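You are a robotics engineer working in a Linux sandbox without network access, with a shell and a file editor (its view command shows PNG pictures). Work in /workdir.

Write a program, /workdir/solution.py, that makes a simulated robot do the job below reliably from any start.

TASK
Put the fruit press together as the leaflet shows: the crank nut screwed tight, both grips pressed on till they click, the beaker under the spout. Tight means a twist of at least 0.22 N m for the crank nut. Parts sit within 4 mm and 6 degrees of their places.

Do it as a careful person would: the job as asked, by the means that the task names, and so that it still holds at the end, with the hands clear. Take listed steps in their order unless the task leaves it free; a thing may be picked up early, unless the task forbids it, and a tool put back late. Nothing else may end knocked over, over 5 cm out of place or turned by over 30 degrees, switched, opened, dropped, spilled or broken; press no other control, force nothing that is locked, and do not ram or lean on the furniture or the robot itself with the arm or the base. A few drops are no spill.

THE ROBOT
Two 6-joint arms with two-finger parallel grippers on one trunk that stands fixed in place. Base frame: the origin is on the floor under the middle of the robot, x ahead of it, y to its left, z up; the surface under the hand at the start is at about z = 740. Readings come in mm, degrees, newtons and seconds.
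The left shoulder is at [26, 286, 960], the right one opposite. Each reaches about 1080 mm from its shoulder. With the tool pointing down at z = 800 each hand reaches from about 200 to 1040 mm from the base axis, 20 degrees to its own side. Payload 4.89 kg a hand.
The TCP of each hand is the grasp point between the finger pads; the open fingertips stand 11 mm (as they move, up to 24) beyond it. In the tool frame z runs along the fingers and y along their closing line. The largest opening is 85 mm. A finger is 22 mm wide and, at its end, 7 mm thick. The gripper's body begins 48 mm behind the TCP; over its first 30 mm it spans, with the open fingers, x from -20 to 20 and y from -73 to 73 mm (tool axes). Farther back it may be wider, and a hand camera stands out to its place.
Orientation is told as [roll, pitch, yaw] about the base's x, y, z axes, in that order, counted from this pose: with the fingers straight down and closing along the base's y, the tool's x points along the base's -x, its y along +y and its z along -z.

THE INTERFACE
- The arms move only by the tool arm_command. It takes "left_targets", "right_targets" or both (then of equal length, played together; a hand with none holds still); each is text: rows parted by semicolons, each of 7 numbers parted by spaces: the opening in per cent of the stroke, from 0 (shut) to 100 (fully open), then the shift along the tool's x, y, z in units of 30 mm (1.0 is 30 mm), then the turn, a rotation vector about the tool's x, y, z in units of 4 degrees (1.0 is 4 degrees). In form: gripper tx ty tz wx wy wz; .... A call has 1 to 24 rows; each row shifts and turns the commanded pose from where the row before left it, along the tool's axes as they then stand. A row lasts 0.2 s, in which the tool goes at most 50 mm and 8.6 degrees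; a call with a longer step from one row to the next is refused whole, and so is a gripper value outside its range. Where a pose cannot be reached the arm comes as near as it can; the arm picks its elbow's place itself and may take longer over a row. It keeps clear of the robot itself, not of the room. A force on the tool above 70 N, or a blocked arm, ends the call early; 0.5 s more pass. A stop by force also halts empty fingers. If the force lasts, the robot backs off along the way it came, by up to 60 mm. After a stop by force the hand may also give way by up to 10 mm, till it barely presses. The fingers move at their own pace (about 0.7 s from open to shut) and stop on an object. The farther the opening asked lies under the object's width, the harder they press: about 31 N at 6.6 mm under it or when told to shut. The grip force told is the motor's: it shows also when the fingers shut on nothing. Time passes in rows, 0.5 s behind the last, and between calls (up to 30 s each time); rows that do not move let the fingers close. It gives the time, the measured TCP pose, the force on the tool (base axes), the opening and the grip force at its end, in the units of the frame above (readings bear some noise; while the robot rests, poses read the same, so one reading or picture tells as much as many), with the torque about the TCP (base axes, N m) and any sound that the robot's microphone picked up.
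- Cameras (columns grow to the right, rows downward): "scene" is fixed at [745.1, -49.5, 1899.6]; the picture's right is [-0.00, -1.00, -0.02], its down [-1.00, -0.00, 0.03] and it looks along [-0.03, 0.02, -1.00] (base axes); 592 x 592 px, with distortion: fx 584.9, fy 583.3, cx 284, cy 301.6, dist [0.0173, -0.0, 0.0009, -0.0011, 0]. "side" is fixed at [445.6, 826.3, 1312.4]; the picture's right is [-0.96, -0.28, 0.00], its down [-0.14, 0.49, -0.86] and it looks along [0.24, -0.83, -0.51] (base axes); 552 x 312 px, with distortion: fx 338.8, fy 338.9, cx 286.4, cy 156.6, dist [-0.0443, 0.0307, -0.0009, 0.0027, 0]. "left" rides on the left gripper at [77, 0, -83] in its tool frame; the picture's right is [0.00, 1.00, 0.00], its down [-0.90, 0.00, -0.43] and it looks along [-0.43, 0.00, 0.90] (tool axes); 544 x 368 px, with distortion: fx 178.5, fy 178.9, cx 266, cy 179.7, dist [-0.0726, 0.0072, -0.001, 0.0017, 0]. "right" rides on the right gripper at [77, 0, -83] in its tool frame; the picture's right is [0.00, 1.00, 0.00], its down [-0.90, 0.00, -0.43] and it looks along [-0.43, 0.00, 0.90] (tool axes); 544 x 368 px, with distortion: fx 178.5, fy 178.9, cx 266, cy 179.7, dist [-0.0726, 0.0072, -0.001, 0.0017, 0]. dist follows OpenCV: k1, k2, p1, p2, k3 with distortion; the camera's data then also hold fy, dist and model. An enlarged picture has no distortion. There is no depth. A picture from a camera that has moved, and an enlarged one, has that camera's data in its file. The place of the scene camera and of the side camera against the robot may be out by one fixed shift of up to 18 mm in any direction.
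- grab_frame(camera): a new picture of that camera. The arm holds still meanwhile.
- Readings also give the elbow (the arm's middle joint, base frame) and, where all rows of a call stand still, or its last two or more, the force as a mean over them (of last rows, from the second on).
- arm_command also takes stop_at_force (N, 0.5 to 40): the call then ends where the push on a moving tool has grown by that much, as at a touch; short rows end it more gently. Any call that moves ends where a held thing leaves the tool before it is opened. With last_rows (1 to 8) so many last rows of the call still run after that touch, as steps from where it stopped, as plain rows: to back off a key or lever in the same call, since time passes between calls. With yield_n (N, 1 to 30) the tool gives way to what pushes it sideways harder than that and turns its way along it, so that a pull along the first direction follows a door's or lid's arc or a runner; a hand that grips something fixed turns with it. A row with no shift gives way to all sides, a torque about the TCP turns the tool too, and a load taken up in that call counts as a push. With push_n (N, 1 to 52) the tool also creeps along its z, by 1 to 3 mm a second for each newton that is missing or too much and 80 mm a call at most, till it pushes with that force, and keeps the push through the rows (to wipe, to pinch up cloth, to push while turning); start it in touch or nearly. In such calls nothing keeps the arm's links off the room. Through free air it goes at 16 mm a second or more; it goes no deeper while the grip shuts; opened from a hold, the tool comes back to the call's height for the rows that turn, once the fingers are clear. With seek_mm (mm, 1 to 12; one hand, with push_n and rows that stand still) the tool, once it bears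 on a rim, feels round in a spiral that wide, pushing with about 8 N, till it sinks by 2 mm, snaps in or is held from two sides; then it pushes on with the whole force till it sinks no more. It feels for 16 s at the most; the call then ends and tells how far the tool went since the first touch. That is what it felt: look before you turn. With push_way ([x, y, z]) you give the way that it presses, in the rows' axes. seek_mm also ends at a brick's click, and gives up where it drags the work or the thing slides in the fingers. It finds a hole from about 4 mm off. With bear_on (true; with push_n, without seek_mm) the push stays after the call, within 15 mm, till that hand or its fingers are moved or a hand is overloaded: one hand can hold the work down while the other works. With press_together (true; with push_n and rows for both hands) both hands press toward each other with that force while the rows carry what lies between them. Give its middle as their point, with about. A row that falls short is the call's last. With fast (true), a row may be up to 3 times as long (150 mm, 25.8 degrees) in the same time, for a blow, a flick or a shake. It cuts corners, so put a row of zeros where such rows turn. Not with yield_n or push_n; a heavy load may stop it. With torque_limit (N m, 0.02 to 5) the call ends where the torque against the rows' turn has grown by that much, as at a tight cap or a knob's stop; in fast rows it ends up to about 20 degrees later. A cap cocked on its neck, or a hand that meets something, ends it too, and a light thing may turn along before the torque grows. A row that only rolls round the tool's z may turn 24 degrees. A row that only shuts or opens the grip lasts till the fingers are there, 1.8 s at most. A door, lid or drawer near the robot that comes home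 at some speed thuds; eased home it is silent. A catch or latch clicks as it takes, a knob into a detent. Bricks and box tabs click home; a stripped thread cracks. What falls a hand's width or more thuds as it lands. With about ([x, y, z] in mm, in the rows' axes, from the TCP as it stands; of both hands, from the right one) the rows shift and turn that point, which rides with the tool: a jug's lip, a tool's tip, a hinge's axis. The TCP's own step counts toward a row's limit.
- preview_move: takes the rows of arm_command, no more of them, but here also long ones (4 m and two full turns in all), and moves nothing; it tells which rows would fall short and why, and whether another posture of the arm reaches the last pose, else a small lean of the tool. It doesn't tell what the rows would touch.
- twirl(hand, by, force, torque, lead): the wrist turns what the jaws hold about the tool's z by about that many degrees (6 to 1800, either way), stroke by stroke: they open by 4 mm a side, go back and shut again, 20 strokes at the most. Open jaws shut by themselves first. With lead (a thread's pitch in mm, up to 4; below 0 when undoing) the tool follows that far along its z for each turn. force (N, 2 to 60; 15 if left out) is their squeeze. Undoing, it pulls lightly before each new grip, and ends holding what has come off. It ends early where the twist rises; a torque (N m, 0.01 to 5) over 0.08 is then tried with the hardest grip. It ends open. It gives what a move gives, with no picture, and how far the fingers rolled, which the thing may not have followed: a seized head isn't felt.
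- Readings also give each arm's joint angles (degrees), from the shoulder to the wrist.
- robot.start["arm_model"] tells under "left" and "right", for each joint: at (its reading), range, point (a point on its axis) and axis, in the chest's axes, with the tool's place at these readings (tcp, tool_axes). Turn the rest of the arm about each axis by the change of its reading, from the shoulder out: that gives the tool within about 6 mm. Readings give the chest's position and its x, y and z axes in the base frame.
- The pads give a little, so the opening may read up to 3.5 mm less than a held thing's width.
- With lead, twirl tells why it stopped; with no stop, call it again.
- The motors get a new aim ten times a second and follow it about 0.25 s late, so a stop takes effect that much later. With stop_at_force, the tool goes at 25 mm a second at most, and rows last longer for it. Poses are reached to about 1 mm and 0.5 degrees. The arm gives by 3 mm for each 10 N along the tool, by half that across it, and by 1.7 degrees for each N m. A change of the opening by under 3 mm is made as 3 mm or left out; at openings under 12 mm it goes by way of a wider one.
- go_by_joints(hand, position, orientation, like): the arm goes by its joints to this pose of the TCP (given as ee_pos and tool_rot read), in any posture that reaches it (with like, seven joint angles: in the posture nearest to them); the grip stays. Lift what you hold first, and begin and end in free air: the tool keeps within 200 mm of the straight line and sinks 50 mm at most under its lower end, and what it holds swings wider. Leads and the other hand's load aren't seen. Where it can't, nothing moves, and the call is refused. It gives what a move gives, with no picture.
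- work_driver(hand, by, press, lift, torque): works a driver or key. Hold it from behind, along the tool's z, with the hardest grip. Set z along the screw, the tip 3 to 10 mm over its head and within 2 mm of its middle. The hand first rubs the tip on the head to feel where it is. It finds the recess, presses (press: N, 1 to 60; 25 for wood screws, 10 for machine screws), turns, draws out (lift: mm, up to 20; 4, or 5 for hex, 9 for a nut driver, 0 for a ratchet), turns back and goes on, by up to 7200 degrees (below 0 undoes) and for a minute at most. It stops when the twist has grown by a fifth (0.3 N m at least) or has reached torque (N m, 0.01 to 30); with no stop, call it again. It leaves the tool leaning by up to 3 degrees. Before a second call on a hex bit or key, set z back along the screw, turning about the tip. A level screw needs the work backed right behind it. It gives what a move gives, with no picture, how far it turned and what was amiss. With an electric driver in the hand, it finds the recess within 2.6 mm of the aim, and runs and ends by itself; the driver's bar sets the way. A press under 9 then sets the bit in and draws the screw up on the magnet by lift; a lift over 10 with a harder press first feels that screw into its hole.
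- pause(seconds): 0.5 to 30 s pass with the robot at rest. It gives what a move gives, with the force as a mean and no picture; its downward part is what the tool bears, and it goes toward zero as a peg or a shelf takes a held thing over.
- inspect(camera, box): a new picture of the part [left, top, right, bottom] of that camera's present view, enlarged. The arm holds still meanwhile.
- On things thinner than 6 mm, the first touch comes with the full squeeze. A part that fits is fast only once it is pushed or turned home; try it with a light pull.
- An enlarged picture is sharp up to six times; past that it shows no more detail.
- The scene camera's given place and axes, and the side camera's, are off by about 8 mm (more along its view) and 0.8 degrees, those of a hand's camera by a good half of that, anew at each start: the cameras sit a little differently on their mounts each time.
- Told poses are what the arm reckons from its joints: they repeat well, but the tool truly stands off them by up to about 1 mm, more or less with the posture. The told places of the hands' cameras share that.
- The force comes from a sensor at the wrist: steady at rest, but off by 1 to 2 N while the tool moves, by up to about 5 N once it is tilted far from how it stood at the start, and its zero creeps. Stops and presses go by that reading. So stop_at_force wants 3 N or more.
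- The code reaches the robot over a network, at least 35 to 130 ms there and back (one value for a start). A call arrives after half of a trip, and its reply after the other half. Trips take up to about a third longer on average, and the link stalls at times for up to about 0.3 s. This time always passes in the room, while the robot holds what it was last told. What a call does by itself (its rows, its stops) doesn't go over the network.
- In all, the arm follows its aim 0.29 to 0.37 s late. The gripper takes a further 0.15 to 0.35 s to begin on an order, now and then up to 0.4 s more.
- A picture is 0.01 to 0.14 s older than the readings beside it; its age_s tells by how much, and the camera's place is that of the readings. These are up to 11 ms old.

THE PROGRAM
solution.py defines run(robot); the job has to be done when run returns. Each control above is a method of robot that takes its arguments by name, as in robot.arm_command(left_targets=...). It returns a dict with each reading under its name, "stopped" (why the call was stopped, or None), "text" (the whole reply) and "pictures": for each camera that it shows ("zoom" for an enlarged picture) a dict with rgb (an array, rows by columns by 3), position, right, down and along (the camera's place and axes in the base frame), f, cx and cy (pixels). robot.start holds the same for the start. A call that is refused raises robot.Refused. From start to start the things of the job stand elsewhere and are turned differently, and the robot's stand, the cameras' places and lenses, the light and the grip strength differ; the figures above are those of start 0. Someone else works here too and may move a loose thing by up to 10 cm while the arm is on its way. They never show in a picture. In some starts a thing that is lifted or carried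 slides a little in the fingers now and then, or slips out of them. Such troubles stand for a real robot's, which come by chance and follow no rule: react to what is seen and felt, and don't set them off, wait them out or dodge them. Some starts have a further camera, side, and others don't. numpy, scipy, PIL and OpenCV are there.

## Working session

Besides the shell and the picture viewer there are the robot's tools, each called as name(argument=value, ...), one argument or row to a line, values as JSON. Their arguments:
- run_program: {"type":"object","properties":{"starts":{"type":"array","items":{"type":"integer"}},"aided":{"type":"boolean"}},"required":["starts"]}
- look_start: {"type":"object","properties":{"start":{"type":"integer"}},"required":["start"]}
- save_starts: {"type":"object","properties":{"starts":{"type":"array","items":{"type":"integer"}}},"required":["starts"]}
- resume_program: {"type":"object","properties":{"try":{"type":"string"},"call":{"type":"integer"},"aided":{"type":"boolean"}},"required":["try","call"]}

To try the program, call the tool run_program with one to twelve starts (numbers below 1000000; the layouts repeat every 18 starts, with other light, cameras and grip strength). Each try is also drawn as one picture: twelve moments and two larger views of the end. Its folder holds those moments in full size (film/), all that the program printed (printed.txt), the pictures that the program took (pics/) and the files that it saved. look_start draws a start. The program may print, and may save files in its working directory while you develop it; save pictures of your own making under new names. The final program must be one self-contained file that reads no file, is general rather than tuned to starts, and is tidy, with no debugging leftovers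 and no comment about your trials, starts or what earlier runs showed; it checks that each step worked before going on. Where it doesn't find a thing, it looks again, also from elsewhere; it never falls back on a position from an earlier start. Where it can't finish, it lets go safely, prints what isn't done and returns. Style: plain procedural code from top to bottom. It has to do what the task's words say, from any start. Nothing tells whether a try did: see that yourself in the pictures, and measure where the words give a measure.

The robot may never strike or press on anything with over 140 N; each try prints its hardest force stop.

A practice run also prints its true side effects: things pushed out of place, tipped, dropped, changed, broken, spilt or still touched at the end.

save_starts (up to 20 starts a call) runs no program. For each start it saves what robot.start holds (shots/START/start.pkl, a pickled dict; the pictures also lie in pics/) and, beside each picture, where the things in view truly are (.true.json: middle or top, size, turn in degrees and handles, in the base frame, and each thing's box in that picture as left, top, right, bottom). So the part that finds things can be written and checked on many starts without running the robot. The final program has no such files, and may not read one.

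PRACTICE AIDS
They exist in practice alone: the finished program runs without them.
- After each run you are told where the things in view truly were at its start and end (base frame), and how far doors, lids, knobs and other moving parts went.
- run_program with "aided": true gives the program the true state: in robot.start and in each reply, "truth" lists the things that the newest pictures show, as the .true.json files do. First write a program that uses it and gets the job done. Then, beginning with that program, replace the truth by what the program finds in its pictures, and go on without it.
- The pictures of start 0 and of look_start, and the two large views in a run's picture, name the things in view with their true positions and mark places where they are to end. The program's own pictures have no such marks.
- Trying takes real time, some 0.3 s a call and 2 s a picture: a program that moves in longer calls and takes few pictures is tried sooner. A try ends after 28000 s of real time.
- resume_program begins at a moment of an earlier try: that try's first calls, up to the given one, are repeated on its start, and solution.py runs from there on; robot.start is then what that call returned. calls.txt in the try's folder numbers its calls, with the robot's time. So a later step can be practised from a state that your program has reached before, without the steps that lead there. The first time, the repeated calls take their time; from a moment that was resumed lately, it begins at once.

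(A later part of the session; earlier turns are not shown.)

```bash
cd /workdir && cat src/80_hands.py
```

```text
# ---------------------------------------------------------------- picking and placing

def feel(hand, T, force=5.0, step=20.0):
    """Move the tool toward a pose till it touches. Returns how far short it ended."""
    stopped = glide(hand, T, step=step, stop_at_force=force)
    short = apart(state.aim[hand], T)[0] if stopped else 0.0
    if stopped: log("  feel", hand, round(short, 1), state.reading[hand + "_force"], untwist(inv(T) @ measured(hand)))  #D
    return short


def bear_down(hand, force, **options):
    """Press straight down with a force, from where the tool touches."""
    down = -state.aim[hand][2, :3] * [0.5, 0.5, 1.0]
    play(hand, [state.aim[hand]] * 5, push_n=force, push_way=[float(v) for v in unit(down)], **options)


def holds_well(hand):
    return -5 < width(hand) - state.held[hand].size < 4


def check_hold(hand):
    if not holds_well(hand):
        raise Setback(f"the {state.held[hand].kind} is not in the fingers as it should be")


def let_go(hand, back=60.0):
    """Open the fingers and draw the hand back."""
    held, state.held[hand] = state.held[hand], None
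    set_jaws(hand, (held.size if held else width(hand)) + RELEASE)
    start, state.way_out[hand] = state.aim[hand], None
    play(hand, [start @ shift(0, 0, -d) for d in (5, 15, 30)] + line(start @ shift(0, 0, -30), start @ shift(0, 0, -back)))


def still_there(hand, part, views):
    """A last look from the hand on its way in; the part's pose gains from it."""
    shape, solids = SHAPES[part.kind], obstacles(part)
    view = snap(hand, middle_of(part), np.linalg.norm(shape.half) + 15)
    seen = refine(shape, part.pose, [view], solids, reaches=(2.5, 2, 1.5, 1), stiffness=(30,) * 6)
    aside = np.linalg.norm(np.cross(apply(seen, shape.middle) - middle_of(part), unit(middle_of(part) - view.eye)))
    score = support(shape, seen, [view], solids, least=0)
    log("  last look", round(score, 2), round(aside, 1), len(visible(shape, seen, view, solids)))  #D
    show("last", [view], [(shape, seen)], solids)  #D
    if score < 0.25 / part.setbacks or aside > 2.5:
        return False
    part.pose = refine(shape, part.pose, views + [view], solids, reaches=(1.5, 1, 0.7))
    return True


def shove(part, wanted):
    """Push a boxed-in stave along the ground with the shut fingertips, to where there is room round it."""
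    solids, plans, hand = raised_obstacles(part), shove_plans(part, wanted)[:12], nearer_hand(part.pose[:3, 3])
    top = apply(part.pose, SHAPES["stave"].skin)[:, 2].max()
    leans = [HOME] + [turn(axis, angle) for angle in (20, 40) for axis in (Y, -Y, X, -X)]
    for plan, height, lean, roll in itertools.product(plans, (3, 6, 9), leans, (90, -90, 0, 180)):
        tip = lean @ turn(Z, roll) @ POINTING_DOWN @ shift(0, 0, -finger_tip(0))
        balls = placed_balls(tip, finger_balls(0))
        lowest = (balls[:, 2] - balls[:, 3]).min()
        low = balls[balls[:, 2] - lowest + height < top + 2 - plan.face[0, 2, 3]]
        start, end = plan.face @ shift(-(low[:, 0] + low[:, 3]).max(), -low[:, 1].mean(), height - lowest) @ tip
        above = [shift(0, 0, STANDOFF) @ T for T in (start, end)]
        if plan.face[0, 2, 3] + height < part.pose[2, 3] + 2 and all(arm_is_clear(hand, T, solids) for T in [start, end] + above):
            if clearances(np.array(line(above[0], start, 15) + line(start, end, 6)), gripper_balls(0), solids).min() > 1.5:
                break
    else:
        return
    log("shove", hand, start[:3, 3], end[:3, 3] - start[:3, 3], start[:3, 2], roll, height)  #D
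    state.opening[hand] = 0.0
    travel(hand, above[0], start, end, above[1])
    state.way_out[hand] = above[0]
    if feel(hand, start, 4) > 3:
        raise Setback("the fingers met something beside the stave")
    stroke = end[:3, 3] - start[:3, 3]
    short = feel(hand, shift(stroke) @ state.aim[hand], 6)
    back = shift(-3 * unit(stroke)) @ state.aim[hand]
    state.way_out[hand] = None
    play(hand, [back] + line(back, shift(0, 0, STANDOFF) @ back))
    part.pose, part.setbacks = shift(-short * unit(stroke)) @ plan.pose, 0


def make_room(part):
    """Move the nearest loose part of another kind to a free spot, if it crowds this one."""
    skin = apply(part.pose, SHAPES[part.kind].skin)
    others = [(distance(solids_of([other]), skin).min(), other) for other in state.loose if other.kind != part.kind]
    gap, neighbour = min(others, key=lambda entry: entry[0], default=(np.inf, None))
    log("make room", part.kind, gap, neighbour and neighbour.kind)  #D
    if gap < 45:
        neighbour.setbacks = -3
        put_down(pick(next(step for step in leaflet_steps() if step.kind == neighbour.kind)))


def plan_pickup(step):
    """Choose a part for a step and have a close look at it. Returns the way to grasp it, and the views."""
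    def candidates(least):
        return [part for part in state.loose if part.kind == step.kind and part.score >= least]

    look_for_lost()
    if not candidates(PLAIN_SUPPORT) and step.searches < 5:
        step.searches += 1
        state.missed.add(step.kind)
        search_bench()
    least = PLAIN_SUPPORT if candidates(PLAIN_SUPPORT) else FAINT_SUPPORT
    if not candidates(least):
        raise Setback(f"no {step.kind} is to be seen")
    way = choose(step, candidates(least))
    spot = middle_of(way.part if way else max(candidates(least), key=urgency))
    views = look_around(way.hand if way else nearer_hand(spot), spot, 265, 105, start=fresh_side())
    update(views, spot, 95, least)
    close = [part for part in candidates(least) if np.linalg.norm(middle_of(part) - spot) < 70]
    if not close:
        state.lost_at[step.kind] = spot
        state.sought_in_vain.append((step.kind, spot))
        raise Setback(f"the {step.kind} is gone from its place")
    way = choose(step, close)
    if way is None:
        for part in close:
            part.setbacks += 1
        if choose(step, candidates(least)) is None:
            step.impasses += 1
            if step.impasses % 3 == 0:
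                make_room(max(close, key=urgency))
            elif step.kind == "stave":
                shove(max(close, key=urgency), 30 * ((step.impasses - 1) % 4))
        raise Setback(f"the {step.kind} cannot be grasped")
    return way, views


def lifting(hand):
    """Tool poses that lift the part just grasped: off the spindle, out from under the tray, or in from the table's edge, as needed."""
    held, start, solids = state.held[hand], state.aim[hand], raised_obstacles()
    skin = apply(start @ held.pose, SHAPES[held.kind].skin)
    outward = (skin.mean(0) - state.press[:3, 3]) * [1, 1, 0]
    height = max(125, (np.linalg.norm(outward) < 60) * (state.press[2, 3] + SPINDLE_TOP + 15 - skin[:, 2].min()))
    rises = height * (np.arange(1, 13) / 12) ** 1.7

    def path(drift, low, high):
        return [shift(drift * np.clip((rise - low) / (high - low), 0, 1) + rise * Z) @ start for rise in rises]

    def squeeze(poses):
        balls = np.vstack([gripper_balls(held.size), placed_balls(held.pose, np.c_[SHAPES[held.kind].skin, np.zeros(len(skin))])])
        return np.exp(-clearances(np.array(poses[2:]), balls, solids)[0] / 3).sum()

    paths = [path(max(-80 - apply(inv(state.board), skin)[:, 0].min(), 0) * state.board[:3, 0], 25, height), path(0 * Z, 0, 1)]
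    if 85 < np.linalg.norm(outward) < 150:
        paths += [path(length * unit(outward), 8, 35) for length in (12, 25, 40)]
    clear = [poses for poses in paths if all(arm_is_clear(hand, T, solids) for T in poses[5::3])] + [paths[1]]
    return clear[np.argmin([squeeze(poses) + 0.05 * rank for rank, poses in enumerate(clear)])]


def pick(step):
    """Pick up a part for a step. Returns the hand that holds it."""
    way, views = plan_pickup(step)
    hand, part = way.hand, way.part
    log("pick", step.kind, hand, middle_of(part), "size", way.grasp.size, way.opening, "cost", round(way.cost, 1), "tilt", round(slope(-way.tool[:3, 2])), way.direct)  #D
    part.setbacks += 1
    step.tried.append(way.tool)
    hold = inv(part.pose) @ way.tool
    state.opening[hand] = way.opening
    travel(hand, way.tool @ shift(0, 0, -STANDOFF), way.tool, shift(0, 0, 125) @ way.tool)
    state.way_out[hand] = state.aim[hand]
    if feel(hand, way.tool @ shift(0, 0, -45), 4) > 0 or not still_there(hand, part, views):
        raise Setback(f"the {step.kind} has moved")
    short = feel(hand, part.pose @ hold, 4)
    if short > 4:
        raise Setback("the fingers met something on their way in")
    set_jaws(hand, way.grasp.size - 9 if way.grasp.size > 21 else 0)  # if they miss, tilted fingers must not shut on into the ground
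    log("  shut", width(hand), state.reading[hand + "_grasp_force"], state.reading[hand + "_force"])  #D
    if not -5 < width(hand) - way.grasp.size < 3:
        state.sought_in_vain.append((step.kind, middle_of(part)))
        set_jaws(hand, way.opening)
        raise Setback(f"the fingers did not close on the {step.kind}")
    state.opening[hand], state.loose = 0.0, [other for other in state.loose if other is not part]
    rest = shift(-part.pose[:3, 3]) @ part.pose
    state.held[hand] = holding(part.kind, shift(0, 0, short) @ inv(hold), way.grasp.size, way.direct, rest)
    poses = lifting(hand)
    log("  lift", poses[-1][:3, 3] - state.aim[hand][:3, 3])  #D
    state.way_out[hand] = poses[-1]
    if play(hand, poses):
        raise Setback(f"the {step.kind} is caught")
    state.way_out[hand] = None
    check_hold(hand)
    return hand


def put_down(hand):
    """Set the held part down on a free spot of the board that is easy to reach."""
    held, solids, tool = state.held[hand], raised_obstacles(), state.aim[hand]
    shape = SHAPES[held.kind]
    spots = apply(state.board, level_grid((-120, -360), (121, 361), 20, 0))
    free = np.minimum(distance(solids, spots + 8 * Z), distance(solids, spots + 60 * Z)) - np.linalg.norm(shape.half)
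    cramped = np.maximum(380 - np.hypot(spots[:, 0] - ARM_FOOT[0], np.abs(spots[:, 1]) + ARM_FOOT[1]), 0)
    spots = spots[np.argsort(np.linalg.norm(spots - tool[:3, 3], axis=1) / 20 + cramped / 5 - np.minimum(free, 35))[:40]]
    for spot, spin in itertools.product(spots, ALL_ROUND[::2]):
        T = shift(spot - apply(held.rest, shape.skin)[:, 2].min() * Z) @ spin @ held.rest @ inv(held.pose)
        above = shift(0, 0, 125) @ T
        gap = clearances(T[None], gripper_balls(held.size + RELEASE, (0, 50)), solids)[0][0]
        if gap > 3 and arm_is_clear(hand, T, solids) and arm_is_clear(hand, above, solids):
            break
    else:
        raise Setback(f"there is no room to put the {held.kind} down")
    log("put down", hand, held.kind, spot)  #D
    travel(hand, above, T)
    state.way_out[hand] = above
    feel(hand, shift(0, 0, -20) @ T, 4)
    state.loose.append(Record(kind=held.kind, pose=state.aim[hand] @ held.pose, setbacks=1, score=1.0))
    let_go(hand, STANDOFF)


def hand_over(giver, step):
    """Pass the held stave to the other hand, which takes it by its end. Returns that hand."""
    taker, held = OTHER[giver], state.held[giver]
    plan = meeting(giver, held.pose, held.size, takings(taker, step))
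    if plan is None:
        raise Setback("the hands cannot meet")
    T, G = plan
    state.opening[taker] = 30.0
    travel(giver, T)
    check_hold(giver)
    travel(taker, T @ held.pose @ G @ shift(0, 0, -55))
    for back in (40, 48, 34):
        believed = measure_held(giver, [snap(hand, (state.aim[giver] @ held.pose)[:3, 3], 65) for hand in HANDS])[0] < 3.5
        goal = state.aim[giver] @ held.pose @ G
        state.way_out[taker] = goal @ shift(0, 0, -55)
        if feel(taker, goal @ shift(0, 0, -back), 4) > 0:
            raise Setback("the hands did not meet")
        if believed:
            break
    short = feel(taker, goal, 4)
    if short > 6:
        raise Setback("the hands did not meet")
    set_jaws(taker, 0)
    log("  taken", width(taker), state.reading[taker + "_force"], state.reading[taker + "_wrist_torque"])  #D
    if not 5 < width(taker) < 13:
        set_jaws(taker, 30)
        raise Setback("the other hand did not get hold of the stave")
    upright = HOME if G[2, 2] < 0 else turn(X, 180)
    state.held[taker] = holding("stave", shift(0, 0, short) @ inv(G), 10, True, upright)
    state.way_out[taker] = None
    let_go(giver)
    check_hold(taker)
    return taker


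def line_up(hand, step):
    """Hold the part over its place and look at it till it is clear how it sits in the fingers. Returns the way in."""
    held, watcher, shape, sightings = state.held[hand], OTHER[hand], SHAPES[step.kind], []
    for swerve in (0, 30, -30, 15, -15):
        ways = deliveries(hand, held.pose, held.size, step)
        if not ways:
            raise Setback(f"the {held.kind} cannot be set in as it is held")
        tools = list(ways[0].poses @ inv(held.pose))
        tools += [shift(0, 0, -step.beyond) @ tools[-1], tools[-1] @ shift(0, 0, -60)]
        travel(hand, *tools)
        check_hold(hand)
        middle = apply(ways[0].poses[0], shape.middle)
        take_post(watcher, (middle + apply(state.press, [0, 0, 70])) / 2, state.aim[hand][:3, 1], swerve + 20 * held.setbacks, swept(hand, tools))
        views = [view for camera in HANDS for view in anchored(camera, middle, np.linalg.norm(shape.half) + 25)]
        if not any(view.anchored for view in views) and not step.press_followed:
            step.press_followed = True
            follow_press(watcher)
            continue
        sightings += [(view, inv(state.aim[hand]) @ view.told) for view in views]
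        for view, from_tool in sightings:
            view.told = state.aim[hand] @ from_tool
        jump, score = measure_held(hand, [seat(view) for view, _ in sightings])
        if jump < step.agreement and (score > step.plain or len(sightings) > 2):
            return ways[0]
    raise Setback(f"the {held.kind} is not to be seen well in the fingers")


def set_in(hand, step):
    """Bring the held part down till it bears on its place. Returns that place, as turned for it."""
    def short():
        return state.aim[hand][2, 3] - tools[-1][2, 3]

    def astray():
        return np.linalg.norm((state.aim[hand] - tools[-1])[:2, 3]) > 6.5

    way, held = line_up(hand, step), state.held[hand]
    tools = way.poses @ inv(held.pose)
    glide(hand, tools[0], step=5.0)
    state.way_out[hand] = tools[0]
    free_load = state.reading[hand + "_force"][2]
    blocked = any(feel(hand, T, step.force) > 0 for T in [*tools[1:-1], shift(0, 0, step.rim + 4) @ tools[-1]])
    bears = blocked or feel(hand, shift(0, 0, -step.beyond) @ tools[-1], step.force, 3.5) > 0 or state.reading[hand + "_force"][2] > free_load + 2.5
    log("  set", bears, round(short(), 1), state.reading[hand + "_force"])  #D
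    caught = short() > step.slack
    for options in [{}] + [{"seek_mm": 3.5}] * step.seeks:
        check_hold(hand)
        if step.slack < short() < step.rim + 8 and not astray():
            bear_down(hand, step.force + 5, **options)
            log("  bore", options, round(short(), 1), untwist(inv(tools[-1]) @ state.aim[hand]))  #D
    if not bears or short() > step.slack or short() < -step.beyond - 3 or astray():
        held.setbacks += 2 * (held.kind == "grip")  # a grip that has caught may have swung round between the pads
        raise Setback(f"the {held.kind} does not find its place")
    if caught and held.kind == "stave":
        middle = (state.aim[hand] @ held.pose)[:3, 3]
        if measure_held(hand, [view for camera in HANDS for view in anchored(camera, middle, 80)])[0] > 8:
            raise Setback("the stave has swung round instead of going in")
    return way.place
```

```bash
cd /workdir && cat src/85_job.py
```

```text
# ---------------------------------------------------------------- fastening

def reach_for(tools, solids):
    """The hand and the first of the tool poses that it can get to from above, the easiest way round."""
    for group in tools:
        options = [(effort(hand, joints_for(hand, T)), hand, T) for hand in HANDS for T in group
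                   if arm_is_clear(hand, T, solids) and arm_is_clear(hand, shift(0, 0, 30) @ T, solids)]
        if options:
            return min(options, key=lambda option: option[0])[1:]
    raise Setback("neither hand can get there")


def start_thread(hand):
    """Turn the crank nut, which is held on the spindle's tip, till its thread has taken."""
    axis = shift(state.press[:3, 3])
    for _ in range(3):
        play(hand, [axis @ turn(Z, -8 * k) @ inv(axis) @ state.aim[hand] for k in range(1, 6)], push_n=5)


def tighten(seen):
    """Screw the crank nut down by its hub. Returns whether the twist rose to the full torque."""
    hub = np.r_[state.press[:2, 3], seen.pose[2, 3] + 16.5 + finger_tip(32)]
    hand, T = reach_for([frame(hub, -Z) @ ALL_ROUND], obstacles())
    state.opening[hand] = 44.0
    park(OTHER[hand])
    travel(hand, shift(0, 0, 30) @ T)
    state.way_out[hand] = state.aim[hand]
    if feel(hand, T, 4) > 4:
        raise Setback("the fingers do not get round the crank nut")
    for by in (1440, 720, 360, 360, 360):
        reply = ask("twirl", hand=hand, by=by, force=30, torque=TORQUE, lead=THREAD_PITCH)
        state.aim[hand], state.opening[hand] = measured(hand), width(hand)
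        state.way_out[hand] = shift(0, 0, 40) @ state.aim[hand]
        log("  twirl", measured(hand)[:3, 3] - state.press[:3, 3], reply["stopped"], width(hand), joints(hand)[5])  #D
        if reply["stopped"]:
            break
    let_go(hand)
    return "torque asked" in (reply["stopped"] or "")


def press_home(seen, forces=(8, 16)):
    """Press on the top of a part with the shut fingertips, harder and harder till it clicks. Returns whether it did."""
    top = apply(seen.pose, SHAPES[seen.kind].middle) + SHAPES[seen.kind].half[2] * unit(seen.pose[:3, 2] * seen.pose[2, 2])
    if seen.kind == "hoop":
        top = top + 70 * unit(np.cross(seen.pose[:3, 2], np.cross(Z, seen.pose[:3, 2])) + 1e-6 * X)
    tips = [turn(Y, lean) @ POINTING_DOWN @ shift(11 * np.sign(lean), 0, -finger_tip(0)) for lean in (0, 12, 20, 28)]
    hand, T = reach_for([shift(top) @ ALL_ROUND @ tip for tip in tips], obstacles())
    state.opening[hand], state.loose = 0.0, state.loose + [seen]
    try:
        travel(hand, shift(0, 0, 30) @ T, T)
    finally:
        state.loose.pop()
    state.way_out[hand] = state.aim[hand]
    glide(hand, shift(0, 0, 8) @ T)
    if feel(hand, shift(0, 0, -14) @ T, 4, 3.0) == 0:
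        raise Setback(f"the fingers miss the {seen.kind}")
    for force in forces:
        bear_down(hand, force)
        log("  pressed", force, round(measured(hand)[2, 3] - T[2, 3], 1), state.reading[hand + "_force"], round(slope(-T[:3, 2])))  #D
        if clicked():
            break
    state.way_out[hand] = None
    glide(hand, shift(0, 0, 45) @ state.aim[hand], step=10.0)
    return clicked()


def clicked():
    return "snap" in state.heard or "click" in state.heard


def click_on(seen):
    """Press a grip that stands on its pin till it clicks."""
    return clicked() or press_home(seen, (14, 22, 30, 38, 45, 52))


# ---------------------------------------------------------------- the job

TORQUE, THREAD_PITCH, ATTEMPTS = 0.33, 2.0, 25


def plain_step(name, kind, place, offsets, **options):
    """A step: a part, its place on the press, and the offsets that it comes in by.

    First it must show in the fingers as was believed, to so many mm, and either so plainly or from more sides. Coming down, it may
    catch on a rim so far over the last offset, and then seeks its seat or not; it may be let go slack over that offset, and is felt
    for so far beyond."""
    step = Record(name=name, kind=kind, place=place, ways=[[shift(offset) for offset in offsets]], rim=0.0, slack=5.0, beyond=6.0,
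                  agreement=3.5, plain=0.55, seeks=True, force=6.0, least_gap=1.5, fasten=None,
                  press_followed=False, left_at=None, tried=[], impasses=0, searches=0)
    vars(step).update(options)
    return step


def spindle_step(name, kind, height, **options):
    return plain_step(name, kind, shift(0, 0, height), [(SPINDLE_TOP + 12 - height) * Z, 0 * Z], **{"force": 8.0, **options})


def stave_step(number, socket):
    """A stave goes straight down into its socket; at the end of the arm's reach it starts tilted toward the robot."""
    place = turn(Z, 36 * socket) @ shift(SOCKET_RADIUS, 0, FLOOR + 55) @ turn(Z, 90)
    step = plain_step(f"stave {number}", "stave", place, [124 * Z, 0 * Z], rim=SOCKET_TOP - FLOOR, slack=7.0, beyond=12.0)
    foot = apply(place, -55 * Z)
    step.ways.append([shift(foot + 124 * Z) @ turn(Y, 11) @ shift(-foot), shift(26 * Z), HOME])
    return step


def leaflet_steps():
    """The leaflet's steps, in their order. The places of the grips are given on the crank nut."""
    steps = [spindle_step("drain disc", "disc", FLOOR), spindle_step("pressing plate", "plate", 86),
             spindle_step("lower block", "block", 112), spindle_step("upper block", "block", 148)]
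    steps += [stave_step(number + 1, socket) for number, socket in enumerate((5, 4, 6, 3, 7, 2, 8, 1, 9, 0))]
    steps += [plain_step("hoop", "hoop", shift(0, 0, 160.5), [32 * Z, 7 * Z], rim=9.0, least_gap=-1.0),
              spindle_step("washer", "washer", 184, least_gap=0.3),
              plain_step("crank nut", "crank", shift(0, 0, 194), [31 * Z, 11 * Z], rim=7.0, slack=4.5, fasten=tighten)]
    steps += [plain_step(name, "grip", shift(side * PIN_PLACE, 0, 14), [32 * Z, 1 * Z], rim=11.0, slack=4.0,
                         agreement=1.5, plain=1.0, seeks=False, fasten=click_on) for name, side in (("first grip", -1), ("second grip", 1))]
    under_spout = [55 * X + 50 * Z, 55 * X + 14 * Z, 18 * X + 6.5 * Z, 6.5 * Z, 0 * Z]
    return steps + [plain_step("beaker", "beaker", shift(RING_PLACE, 0, 6), under_spout, rim=2.5, slack=2.8, force=4.0, seeks=False)]


def deliver(step):
    """Fetch the part of a step and leave it at its place."""
    for hand in HANDS:
        if state.held[hand] and (state.held[hand].setbacks > 2 or state.held[hand].kind != step.kind):
            put_down(hand)
    hand = next((hand for hand in HANDS if state.held[hand]), None) or pick(step)
    if not state.held[hand].direct and step.kind == "stave":
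        hand = hand_over(hand, step)
    if not state.held[hand].direct:
        put_down(hand)
        raise Setback(f"the {step.kind} has to be grasped anew")
    state.heard = ""
    place = set_in(hand, step)
    if step.kind == "crank":
        start_thread(hand)
    if step.kind == "hoop":
        glide(hand, shift(0, 0, 3) @ state.aim[hand])  # takes the inner finger off the staves before it opens
    step.left_at, step.hand, step.fast = place, hand, step.fasten is None
    let_go(hand)


def inspect_step(step):
    """Look at the part that was left at its place: from where the hands are, and from other sides if it does not seem right."""
    shape, place = SHAPES[step.kind], state.press @ step.left_at
    middle, radius = apply(place, shape.middle), 1.1 * np.linalg.norm(shape.half) + 20
    seen = sight_part(step.kind, place, [view for camera in HANDS for view in anchored(camera, middle, radius)])
    for hand in (step.hand, OTHER[step.hand]):
        if not (seen.home if step.fast else seen.there):
            state.loose.append(Record(kind=step.kind, pose=shift(0, 0, 12) @ place))
            try:
                views = look_around(hand, middle, 250, radius, lean=40, count=4, start=fresh_side())
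            finally:
                state.loose.pop()
            again = sight_part(step.kind, place, views)
            if again.there:
                return again
    return seen


def complete(step):
    """Do what is left of a step, up to seeing its part home and fast."""
    if step.left_at is None:
        deliver(step)
    for _ in range(3):
        seen = inspect_step(step)
        if seen.home and step.fast:
            pose = state.press @ step.left_at
            state.fitted.append(Record(kind=step.kind, pose=frame(pose[:3, 3], Z, seen.pose[:3, 0]) if step.kind == "crank" else pose))
            return
        if not seen.there or step.kind not in ("stave", "hoop", "crank", "grip"):
            break
        if step.fasten:
            step.fast = step.fasten(seen)
        else:
            press_home(seen)
    if not (seen.there and step.fasten):
        state.loose.append(Record(kind=step.kind, pose=seen.pose, setbacks=-3, score=1.0))
        step.left_at = None
    raise Setback(f"the {step.kind} is not home")


def recover():
    """After a setback, find out what the hands still hold and bring them back into free air."""
    for hand in HANDS:
        held = state.held[hand]
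        if held:
            set_jaws(hand, 0)
            held.setbacks += 1 if holds_well(hand) else 3
            if width(hand) < 3:
                state.held[hand], state.lost_at[held.kind] = None, state.aim[hand][:3, 3]
        if state.way_out[hand] is not None:
            glide(hand, state.way_out[hand], step=12.0)
            state.way_out[hand] = None


def persist(action, arguments):
    """Try an action with one argument after another till it works. Returns whether it did.

    A fit that has nothing to work on counts as a setback too."""
    for number, argument in enumerate(arguments):
        try:
            if number:
                recover()
            action(argument)
            return True
        except (Setback, ValueError, IndexError) as trouble:
            log("SETBACK", trouble if isinstance(trouble, Setback) else "CRASH " + __import__("traceback").format_exc())  #D
            state.trouble = trouble
    return False


def stand_clear(hand):
    if state.held[hand]:
        put_down(hand)
    if state.way_out[hand] is not None:
        recover()
    park(hand)


def wake(robot):
    state.robot, state.reading, state.heard = robot, robot.start, ""
    if RESUME: robot.start["pictures"] = pickle.load(open(sorted(glob.glob(RESUME))[0], "rb"))["lenses"]  #D
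    state.aim = {hand: measured(hand) for hand in HANDS}
    state.opening = {hand: 85.0 for hand in HANDS}
    state.held, state.way_out, state.anchor = dict.fromkeys(HANDS), dict.fromkeys(HANDS), dict.fromkeys(HANDS, HOME)
    state.lenses = robot.start["pictures"]
    state.trim = {camera: np.eye(4) for camera in robot.start["pictures"]}
    state.mount = {hand: inv(measured(hand)) @ told_pose(robot.start["pictures"][hand]) for hand in HANDS}
    state.loose, state.fitted, state.lost_at, state.missed, state.sought_in_vain = [], [], {}, set(), []
    state.furniture = [box(shift(700, 0, TABLE_TOP), [500, 700, 270])]
    state.random = np.random.default_rng(0)


def run(robot):
    wake(robot)
    left = leaflet_steps()
    if resumed(robot, left) or persist(survey, ("scene", "left", "right", "scene")):  #D
    #F if persist(survey, ("scene", "left", "right", "scene")):
        while left:
            step = left[0]
            if skipped(20 - len(left)): left.pop(0); continue  #D
            if 20 - len(left) >= STOP: break  #D
            dump(20 - len(left))  #D
            if step.kind == "grip":
                crank = next(part for part in state.fitted if part.kind == "crank")
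                step.place = inv(state.press) @ crank.pose @ step.place
            if not persist(complete, [step] * ATTEMPTS):
                break
            left.pop(0)
    if left:
        print(f"Not done: {', '.join(step.name for step in left)}. Stopped because {state.trouble}.")
    for hand in sorted(HANDS, key=lambda hand: state.held[hand] is None):
        persist(stand_clear, [hand] * 3)
```

```bash
cd /workdir && for s in 81 82 83 84 85 86 87 88 90; do echo "== $s"; awk '/pick beaker/{f=1} f' runs/028_start$s/log.txt | grep -v TRUTH | cut -c1-220 | grep -E "pick|set |bore|feel|SETBACK|held|sight|END" | head -30; done
```

```text
== 81
1589#774 pick beaker left [499.7 209.3 773.2] size 45 59 cost 3.1 tilt 20 True
1618#787   held left beaker [61. 57. 57. 43. 29.] [ 0.4  1.6  0.6 -0.5  0.2  0.2] 1.9 1.9
1628#793   feel left 7.1 [0.3, 0.8, 0.6] [-2.3  0.  -6.7 -0.1  0.1 -0.3]
1628#793   set True 1.1 [0.3, 0.8, 0.6]
1631#799   sight beaker [62. 60.] [ 1.1 -0.9  0.3 -0.1 -1.7  0.8]
1644#803 END cpu 202
== 82
1550#803 pick beaker left [634.5 257.3 772.7] size 45 59 cost 3.0 tilt 20 True
1581#816   held left beaker [51. 50. 51. 36. 24.] [ 0.5 -0.6 -0.1 -0.6  0.8  0.2] 0.9 0.7
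1585#822   held left beaker [55. 55. 44. 40. 23.] [-0.  -0.4  0.1 -0.5  0.1  0.2] 0.3 1.1
1595#828   feel left 10.9 [-1.1, 0.0, -0.1] [ -4.1   0.  -10.1   0.1  -0.1  -0. ]
1595#828   set True 4.9 [-1.1, 0.0, -0.1]
1596#829   bore {} 4.8 [-1.8 -0.  -4.4 -0.1 -0.3  0.1]
1596#829 SETBACK the beaker does not find its place
1602#837   held left beaker [56. 51. 43. 41. 21.] [-0.2 -0.4  0.3 -0.  -0.6  0. ] 0.7 1.5
1612#843   feel left 10.9 [-0.8, -0.4, -0.8] [ -3.5  -0.7 -10.3  -0.1   0.1  -0. ]
1612#843   set True 4.8 [-0.8, -0.4, -0.8]
1614#844   bore {} 3.9 [-1.  -0.3 -3.8 -0.  -0.   0.1]
1614#844 SETBACK the beaker does not find its place
1620#852   held left beaker [51. 43. 38. 30. 19.] [ 0.2 -0.4 -0.2  0.3 -0.4 -0.1] 0.5 1.9
1625#858   held left beaker [52. 50. 37. 38. 17.] [ 0.2  0.4 -0.   0.2 -0.6 -0. ] 0.4 1.4
1634#864   feel left 10.7 [-1.4, -0.6, -0.7] [ -4.    0.1 -10.    0.1   0.    0. ]
1634#864   set True 4.7 [-1.4, -0.6, -0.7]
1636#865   bore {} 1.6 [ 0.2  0.1 -1.8 -0.   0.2  0.1]
1639#871   sight beaker [50. 50.] [-0.5  1.   0.2  0.3  0.8 -1.8]
1650#874 END cpu 217
== 83
1509#777 pick beaker left [561.5 216.5 771.2] size 45 59 cost 3.1 tilt 20 True
1536#789   held left beaker [51. 51. 47. 36. 34.] [ 0.1 -0.4  0.1  0.7 -0.3 -0.3] 0.7 0.9
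1540#795   held left beaker [53. 50. 36. 37. 34.] [ 0.1 -0.4  0.1 -0.  -0.4 -0. ] 0.5 1.3
1550#801   feel left 6.5 [-0.3, 0.7, 0.1] [-1.9 -0.5 -6.2 -0.3  0.  -0.1]
1550#801   set True 0.5 [-0.3, 0.7, 0.1]
1553#807   sight beaker [63. 63.] [-0.7  1.3  0.4  1.2  0.1  0.1]
1565#810 END cpu 203
== 84
1551#759 pick beaker left [604.4 204.3 773.4] size 45 59 cost 2.8 tilt 20 True
1574#771   held left beaker [58. 59. 47. 49. 26.] [-0.1  0.8  0.3 -0.8 -1.5  0.3] 1.2 1.2
1584#777   feel left 7.8 [-1.4, 0.3, -1.4] [-2.3 -0.2 -7.5 -0.1  0.1 -0. ]
1584#777   set True 1.8 [-1.4, 0.3, -1.4]
1587#783   sight beaker [57. 57.] [-0.2 -0.7  0.3 -0.4 -0.4  0.7]
1598#785 END cpu 207
== 85
1494#757 pick beaker left [672.7 237.2 773.1] size 45 59 cost 2.8 tilt 19 True
1519#770   held left beaker [45. 45. 40. 26. 33.] [-0.  -0.3  0.5  0.2 -0.9 -0.1] 0.7 0.4
1523#776   held left beaker [49. 47. 36. 42. 29.] [-0.3  0.   0.3 -0.1  0.2  0.1] 0.4 0.3
1533#782   feel left 7.5 [1.2, 0.7, 1.1] [-2.  -0.3 -7.2 -0.1 -0.2  0.2]
1533#782   set True 1.5 [1.2, 0.7, 1.1]
1536#788   sight beaker [59. 57.] [-1.3 -0.4  0.2  0.1  1.6  2.5]
1547#792 END cpu 184
== 86
1828#887 pick beaker left [503.4 182.7 773.1] size 45 59 cost 2.9 tilt 21 True
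1844#894     reply arm_command ['heard: thud', 'stopped in row 8 (left hand): the held thing left the tool; the commanded pose is now the measured one'] ['stopped', 'text', 'heard', 'stopped in row 8 (left hand)', 'truth
1846#894 SETBACK a part slipped out of the fingers
1869#909 pick beaker left [481.2 191.4 774.4] size 45 59 cost 5.5 tilt 55 True
1896#922   held left beaker [62. 59. 40. 23. 28.] [ 0.8 -0.9 -0.2  0.1 -0.8 -0.1] 1.2 1.0
1906#928   feel left 9.6 [-2.8, -1.1, 0.5] [-5.8  0.1 -7.6  0.1  0.2  0.3]
1906#928   set True 3.5 [-2.8, -1.1, 0.5]
1908#929   bore {} 0.9 [-0.3 -0.7 -0.9  0.3  0.2  0.4]
1911#935   sight beaker [60. 60.] [ 0.6 -0.5  0.2  0.2  0.  -0.6]
1924#938 END cpu 273
== 87
1456#739 pick beaker left [522.1 219.7 773.3] size 45 59 cost 3.0 tilt 20 True
1482#751   held left beaker [45. 55. 48. 41. 27.] [ 1.6  0.1 -1.5  0.1  0.2 -0. ] 2.2 0.1
1486#757   held left beaker [52. 51. 41. 43. 22.] [ 0.1  0.3  0.1 -0.  -0.   0. ] 0.4 0.4
1496#763   feel left 11.1 [0.2, 1.0, -1.3] [ -3.4   0.1 -10.5  -0.1   0.1  -0.3]
1496#763   set True 5.1 [0.2, 1.0, -1.3]
1498#764   bore {} 4.5 [-1.3  0.2 -4.3  0.1 -0.   0.3]
1498#764 SETBACK the beaker does not find its place
1504#772   held left beaker [56. 58. 36. 43. 20.] [-0.1  0.1 -0.4  0.7 -2.1 -0.2] 0.9 0.6
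1514#778   feel left 8.7 [0.1, 2.3, 0.9] [-2.5 -0.1 -8.3  0.  -0.2 -0.1]
1514#778   set True 2.7 [0.1, 2.3, 0.9]
1517#784   sight beaker [60. 60.] [-1.1 -0.6  0.3 -0.5  0.7  0.3]
1529#787 END cpu 201
== 88
1477#721 pick beaker left [536.9 259.1 772.5] size 45 59 cost 2.9 tilt 19 True
1505#733   held left beaker [55. 57. 52. 45. 23.] [ 0.1  0.6 -1.3 -0.8 -2.7  0.3] 1.7 1.0
1516#739   feel left 9.2 [-0.1, -0.6, 1.0] [-2.7 -0.3 -8.9 -0.   0.1  0.1]
1516#739   set True 3.2 [-0.1, -0.6, 1.0]
1518#740   bore {} 3.1 [-0.8 -0.2 -3.  -0.  -0.1  0.1]
1518#740 SETBACK the beaker does not find its place
1524#748   held left beaker [53. 53. 57. 38. 26.] [-0.5 -1.4  1.3  0.7 -0.3 -0.2] 2.1 0.8
1535#754   feel left 8.1 [0.1, -0.9, 1.1] [-2.  -0.6 -7.9 -0.2  0.1 -0.3]
1535#754   set True 2.1 [0.1, -0.9, 1.1]
1538#760   sight beaker [57. 54.] [-1.8  1.   0.6  0.8  0.5  1.6]
1551#763 END cpu 195
== 90
1662#821 pick beaker left [594.8  25.9 773.6] size 45 59 cost 3.3 tilt 19 True
1686#833   held left beaker [58. 58. 55. 19. 37.] [ 0.2  1.2 -0.3 -0.6  0.1  0.2] 1.4 1.5
1696#839   feel left 10.0 [-0.6, 0.0, 0.8] [-3.2 -0.1 -9.5  0.1  0.1 -0.1]
1696#839   set True 4.0 [-0.6, 0.0, 0.8]
1697#840   bore {} 3.9 [-1.2  0.1 -3.8 -0.2 -0.   0.2]
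1697#840 SETBACK the beaker does not find its place
1704#848   held left beaker [60. 60. 38. 45. 31.] [-0.2 -0.2 -0.2  0.9 -1.7 -0.3] 0.9 1.1
1714#854   feel left 8.4 [-0.4, -0.5, 1.4] [-2.5  0.5 -8.  -0.1  0.1 -0. ]
1714#854   set True 2.3 [-0.4, -0.5, 1.4]
1717#860   sight beaker [59. 59.] [-0.6 -0.1  0.9  0.   0.1  3.1]
1728#863 END cpu 213
```

```bash
cd /workdir && cat src/60_shapes.py && cat src/20_arm.py
```

```text
# ---------------------------------------------------------------- the parts, each in its own frame with z along its axis

HOME = np.eye(4)
FLOOR, SOCKET_TOP, SOCKET_RADIUS, SPINDLE_TOP, RING_PLACE, PIN_PLACE = 66.0, 84.0, 65.0, 213.0, 130.0, 52.0
RACK = list(itertools.product((-140, -68), range(142, 400, 62)))


def turned_part(profile, solids, rings=()):
    return shape_of(np.vstack([lathe(profile)] + [ring(*r) for r in rings]), solids)


def press_shape():
    decagon = np.array([apply(turn(Z, 18 + 36 * k), X)[:2] for k in range(10)]) / np.cos(np.radians(18))
    foot = np.array([[-75, -80], [72, -80], [162, -28], [162, 28], [72, 80], [-75, 80]], float)
    outline = [lathe([(0, FLOOR), (91.2, FLOOR), (91.2, 78), (86, 78), (86, FLOOR)]), prism(56.5 * decagon, 0, FLOOR, sides=False),
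               prism(foot, 0, 5.5, sides=False), lathe([(7, FLOOR), (7, 122)]), ring(3.75, SPINDLE_TOP, pitch=1.5)]
    socket = prism(rectangle(8.3, 17.9), FLOOR, SOCKET_TOP, sides=False)
    outline += [placed_outline(turn(Z, 36 * k) @ shift(SOCKET_RADIUS, 0, 0), socket) for k in range(10)]
    outline += [placed_outline(shift(RING_PLACE, 0, 0), ring(r, z)) for r, z in ((26, 9.7), (23.2, 9))]
    solids = [tube(HOME, 91.5, 58, FLOOR), tube(HOME, 91.5, FLOOR, 78, 86), tube(HOME, 75, FLOOR, SOCKET_TOP, 57), tube(HOME, 7, FLOOR, SPINDLE_TOP),
              box(shift(-1.5, 0, 3), [73.5, 80, 3]), box(shift(116, 0, 3), [46, 28, 3]), tube(shift(RING_PLACE, 0, 0), 26, 6, 10, 23),
              box(shift(102, 0, 66), [12, 4.5, 4.5]), box(shift(117, 0, 62), [4.5, 4.5, 7])]
    for side in (-1, 1):
        solids += [box(shift(117, 54 * side, 3) @ turn(Z, -30 * side) @ shift(0, -24 * side, 0), [52, 24, 3])]
        solids += [tube(shift(x, 55 * side, 0), 10, 6, 58) for x in (-42, 42)]
    return shape_of(np.vstack(outline), solids)


def board_shape():
    outline, solids = [prism(rectangle(175, 430), -12, 0, 12, sides=False)], [box(shift(0, 0, -6), [175, 430, 6])]
    for x, y in RACK:
        outline += [placed_outline(shift(x, y, 0), prism(rectangle(a, b), 0, 16, 7, sides=False)) for a, b in ((11, 21.5), (7, 17.5))]
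        solids += [box(shift(x + side, y, 8), [2.5, 21.5, 8]) for side in (-8.5, 8.5)]
        solids += [box(shift(x, y + side, 8), [11, 2.5, 8]) for side in (-19, 19)]
    return shape_of(np.vstack(outline), solids)


def stave_shape():
    ends, flanks = (prism(rectangle(15.3, 4.8), -54.8, 54.8, pitch) for pitch in (3, 6))
    return shape_of(np.vstack([ends[ends[:, 5] == 0], flanks[flanks[:, 5] > 0]]), [box(HOME, [15.5, 5, 55])])


def crank_shape():
    outline, solids = [lathe([(0, 0), (16, 0), (16, 26), (7, 26), (7, 24)])], [tube(HOME, 16, 0, 26, 7), box(shift(0, 0, 9), [PIN_PLACE, 5, 5])]
    for T in (HOME, turn(Z, 180)):
        pin = T @ shift(PIN_PLACE, 0, 0)
        outline += [placed_outline(pin, lathe([(0, 4), (11, 4), (11, 14), (0, 14)])), placed_outline(pin, ring(2.8, 26))]
        outline += [placed_outline(T, edge_rows([16, 5 * side, z], [42, 5 * side, z], Y * side, Z * np.sign(z - 9), 4))
                    for side in (-1, 1) for z in (4, 14)]
        solids += [tube(pin, 11, 4, 14), tube(pin, 4, 14, 26)]
    return shape_of(np.vstack(outline), solids)


PRESS, BOARD = press_shape(), board_shape()
BOARD_UNDER_PRESS = turn(Z, 180) @ shift(-50, 0, 0)
LEAFLET_FOOT, LEAFLET_HALF = (177, 100, 0), 260
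SHAPES = {
    "disc": turned_part([(0, 0), (54, 0), (54, 6), (16, 6), (16, 20), (9.5, 20), (7.5, 18)], [tube(HOME, 54, 0, 6, 7.5), tube(HOME, 16, 6, 20, 7.5)],
                        [(r, 6) for r in (23.2, 24.8, 32.2, 33.8, 40.2, 41.8, 48.2, 49.8)]),
    "plate": turned_part([(0, 0), (54, 0), (54, 8), (21, 8), (21, 26), (9.5, 26), (7.5, 24)],
                         [tube(HOME, 54, 0, 8, 7.5), tube(HOME, 21, 8, 26, 7.5)]),
    "block": turned_part([(0, 0), (24, 0), (24, 36), (9.7, 36), (7.7, 34)], [tube(HOME, 24, 0, 36, 7.5)], [(7.7, 34)]),
    "stave": stave_shape(),
    "hoop": turned_part([(74, 0), (77.3, 0), (77.3, 19), (64, 19), (64, 15)], [tube(HOME, 77.3, 0, 19, 73), tube(HOME, 77.3, 15, 19, 64)]),
    "washer": turned_part([(0, 0), (20, 0), (20, 10), (9.7, 10), (7.7, 8)], [tube(HOME, 20, 0, 10, 7.5)], [(7.7, 8)]),
    "crank": crank_shape(),
    "grip": shape_of(np.vstack([lathe([(0, 0), (10, 0), (10, 11.5), (11.6, 26), (10.4, 34), (4, 38.5), (0, 38.5)], 3), ring(4, 0, (0, -1), (0, -1))]),
                     [tube(HOME, 10, 0, 16, 4), tube(HOME, 11.4, 16, 33), tube(HOME, 7, 33, 38.5)]),
    "beaker": turned_part([(0, 0), (22, 0), (22.5, 40), (20.3, 40), (19.5, 3), (0, 3)], [tube(HOME, 22.3, 0, 40, 20), tube(HOME, 22, 0, 3)]),
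}
COUNTS = {"disc": 1, "plate": 1, "block": 2, "stave": 10, "hoop": 1, "washer": 1, "crank": 1, "grip": 2, "beaker": 1}

# ---------------------------------------------------------------- the robot's body

MIRROR = {"right": np.diag([1.0, 1, 1, 1]), "left": np.diag([1.0, -1, 1, 1])}
ARM_FOOT = np.array([60.0, -420.0, 960.0])
JOINT_LOW = np.array([-110, -60, 14, -40, 14, -168.0])
JOINT_HIGH = np.array([110, 100, 157, 225, 166, 168.0])
JOINT_COST = np.array([1.5, 1.5, 1.0, 0.8, 0.8, 0.5])
PARKED = np.array([-48.0, -5.0, 100.0, 95.0, 90.0, -48.0])
TRUNK = [box(shift(0, 0, 777), [161, 572, 22]), tube(shift(-60, 0, 0), 45, 800, 1700)]
TABLE_TOP = 740.0


def arm_points(hand, q):
    """Tool pose and the corners of the arm's links at the joint angles q."""
    s, c = np.sin(np.radians(q)), np.cos(np.radians(q))
    ahead, across = np.array([c[0], s[0], 0]), np.array([-s[0], c[0], 0])
    fore, pitch = np.radians(q[1] + q[2]), np.radians(q[1] + q[2] - q[3])
    shoulder = ARM_FOOT + 138 * across
    elbow = shoulder + 425 * (s[1] * ahead + c[1] * Z)
    inner_elbow = elbow - 131 * across
    wrist = inner_elbow + 392 * (np.sin(fore) * ahead + np.cos(fore) * Z)
    out, down = np.cos(pitch) * ahead - np.sin(pitch) * Z, -np.sin(pitch) * ahead - np.cos(pitch) * Z
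    knuckle = wrist + 127 * across
    centre = knuckle + 100 * out
    z = s[4] * down + c[4] * across
    T = frame(centre + 242 * z, z, -c[5] * out - s[5] * np.cross(z, out))
    corners = np.array([shoulder, elbow, inner_elbow, wrist, knuckle, centre])
    return MIRROR[hand] @ T @ MIRROR[hand], apply(MIRROR[hand], corners)


def joints_for(hand, T):
    """Joint angles of the elbow-up posture at a tool pose, or None if it is out of easy reach."""
    T = MIRROR[hand] @ T @ MIRROR[hand]
    x, z = T[:3, 0], T[:3, 2]
    centre = T[:3, 3] - 242 * z - ARM_FOOT
    span = np.hypot(centre[0], centre[1])
    if span < 200:
        return None
    pan = np.arctan2(centre[1], centre[0]) - np.arcsin(134 / span)
    ahead, across = np.array([np.cos(pan), np.sin(pan), 0]), np.array([-np.sin(pan), np.cos(pan), 0])
    pitch = np.arctan2(-z @ ahead, -z[2])
    out = np.cos(pitch) * ahead - np.sin(pitch) * Z
    r, h = centre @ ahead - 100 * np.cos(pitch), centre[2] + 100 * np.sin(pitch)
    bend = np.arccos(np.clip((r * r + h * h - 425**2 - 392**2) / (2 * 425 * 392), -1, 1))
    lift = np.arctan2(r, h) - np.arctan2(392 * np.sin(bend), 425 + 392 * np.cos(bend))
    roll = np.arctan2(-x @ np.cross(z, out), -x @ out)
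    q = np.degrees([pan, lift, bend, lift + bend - pitch, np.arccos(np.clip(z @ across, -1, 1)), roll])
    return q if np.all(q > JOINT_LOW) and np.all(q < JOINT_HIGH) else None


def finger_tip(opening):
    """How far the fingertips stand beyond the TCP."""
    return 24.2 - 13.2 * (max(opening - 6, 0) / 79) ** 2.2


def balls_along(a, b, radius, count):
    return np.c_[np.linspace(a, b, count), np.full(count, float(radius))]


def finger_balls(opening):
    """Both finger ends as small balls (x, y, z, radius) in the tool frame."""
    tip, gap = finger_tip(opening), opening / 2
    rows = [balls_along([-8, gap + 3.6, tip - back], [8, gap + 3.6, tip - back], 3.6, 5) for back in (3.2, 8)]
    rows += [balls_along([-10.5, gap + out, tip - 0.5], [10.5, gap + out, tip - 0.5], 0.5, 4) for out in (0.5, 6.5)]
    rows += [balls_along([-5, gap + 6.3, tip - back], [5, gap + 6.3, tip - back], 6.3, 3) for back in range(12, 37, 6)]
    one = np.vstack(rows)
    return np.vstack([one, one * [1, -1, 1, 1]])


def hand_balls(opening):
    """The gripper behind its finger ends, with the camera and the box across from it, as balls in the tool frame."""
    tip, gap = finger_tip(opening), opening / 2
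    rows = [balls_along([x, gap + 9, tip - 43], [1.3 * x, 14, -66], 8, 5) for x in (-9, 9)]
    rows += [balls_along([x, gap + 23, tip - 50], [x, 60, -62 - 0.3 * opening], 10, 5) for x in (-5, 5)]
    rows += [balls_along([0, 10, -68], [0, 50, -80], 20, 3), balls_along([-40, 9, -96], [-40, 9, -112], 18, 2)]
    one = np.vstack(rows)
    camera = np.vstack([balls_along([46, 0, -119], [63, 0, -112], 13, 2), [86, 0, -101, 26]])
    return np.vstack([one, one * [1, -1, 1, 1], balls_along([0, 0, -108], [0, 0, -282], 43, 7), camera])


def placed_balls(T, balls):
    return np.c_[apply(T, balls[:, :3]), balls[:, 3]]


def link_balls(hand, q):
    """Upper arm (8 balls), forearm (10) and wrist (8) as balls in the base frame."""
    shoulder, elbow, inner_elbow, wrist, knuckle, centre = arm_points(hand, q)[1]
    return np.vstack([balls_along(shoulder, elbow, 62, 8), balls_along(inner_elbow, wrist, 50, 10),
                      balls_along(1.2 * wrist - 0.2 * knuckle, knuckle, 50, 4), balls_along(1.3 * knuckle - 0.3 * centre, centre, 50, 4)])


def body_balls(hand, q, opening):
    T = arm_points(hand, q)[0]
    return np.vstack([link_balls(hand, q), placed_balls(T, np.vstack([hand_balls(opening), finger_balls(opening)]))])


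def gap_between(a, b):
    return (np.linalg.norm(a[:, None, :3] - b[None, :, :3], axis=2) - a[:, None, 3] - b[None, :, 3]).min()


def gap_to(solids, balls):
    """Smallest gap between the balls and the solids."""
    middle = balls[:, :3].mean(0)
    solids = near(solids, middle, np.linalg.norm(balls[:, :3] - middle, axis=1).max() + 80)
    return (distance(solids, balls[:, :3]) - balls[:, 3]).min()
```

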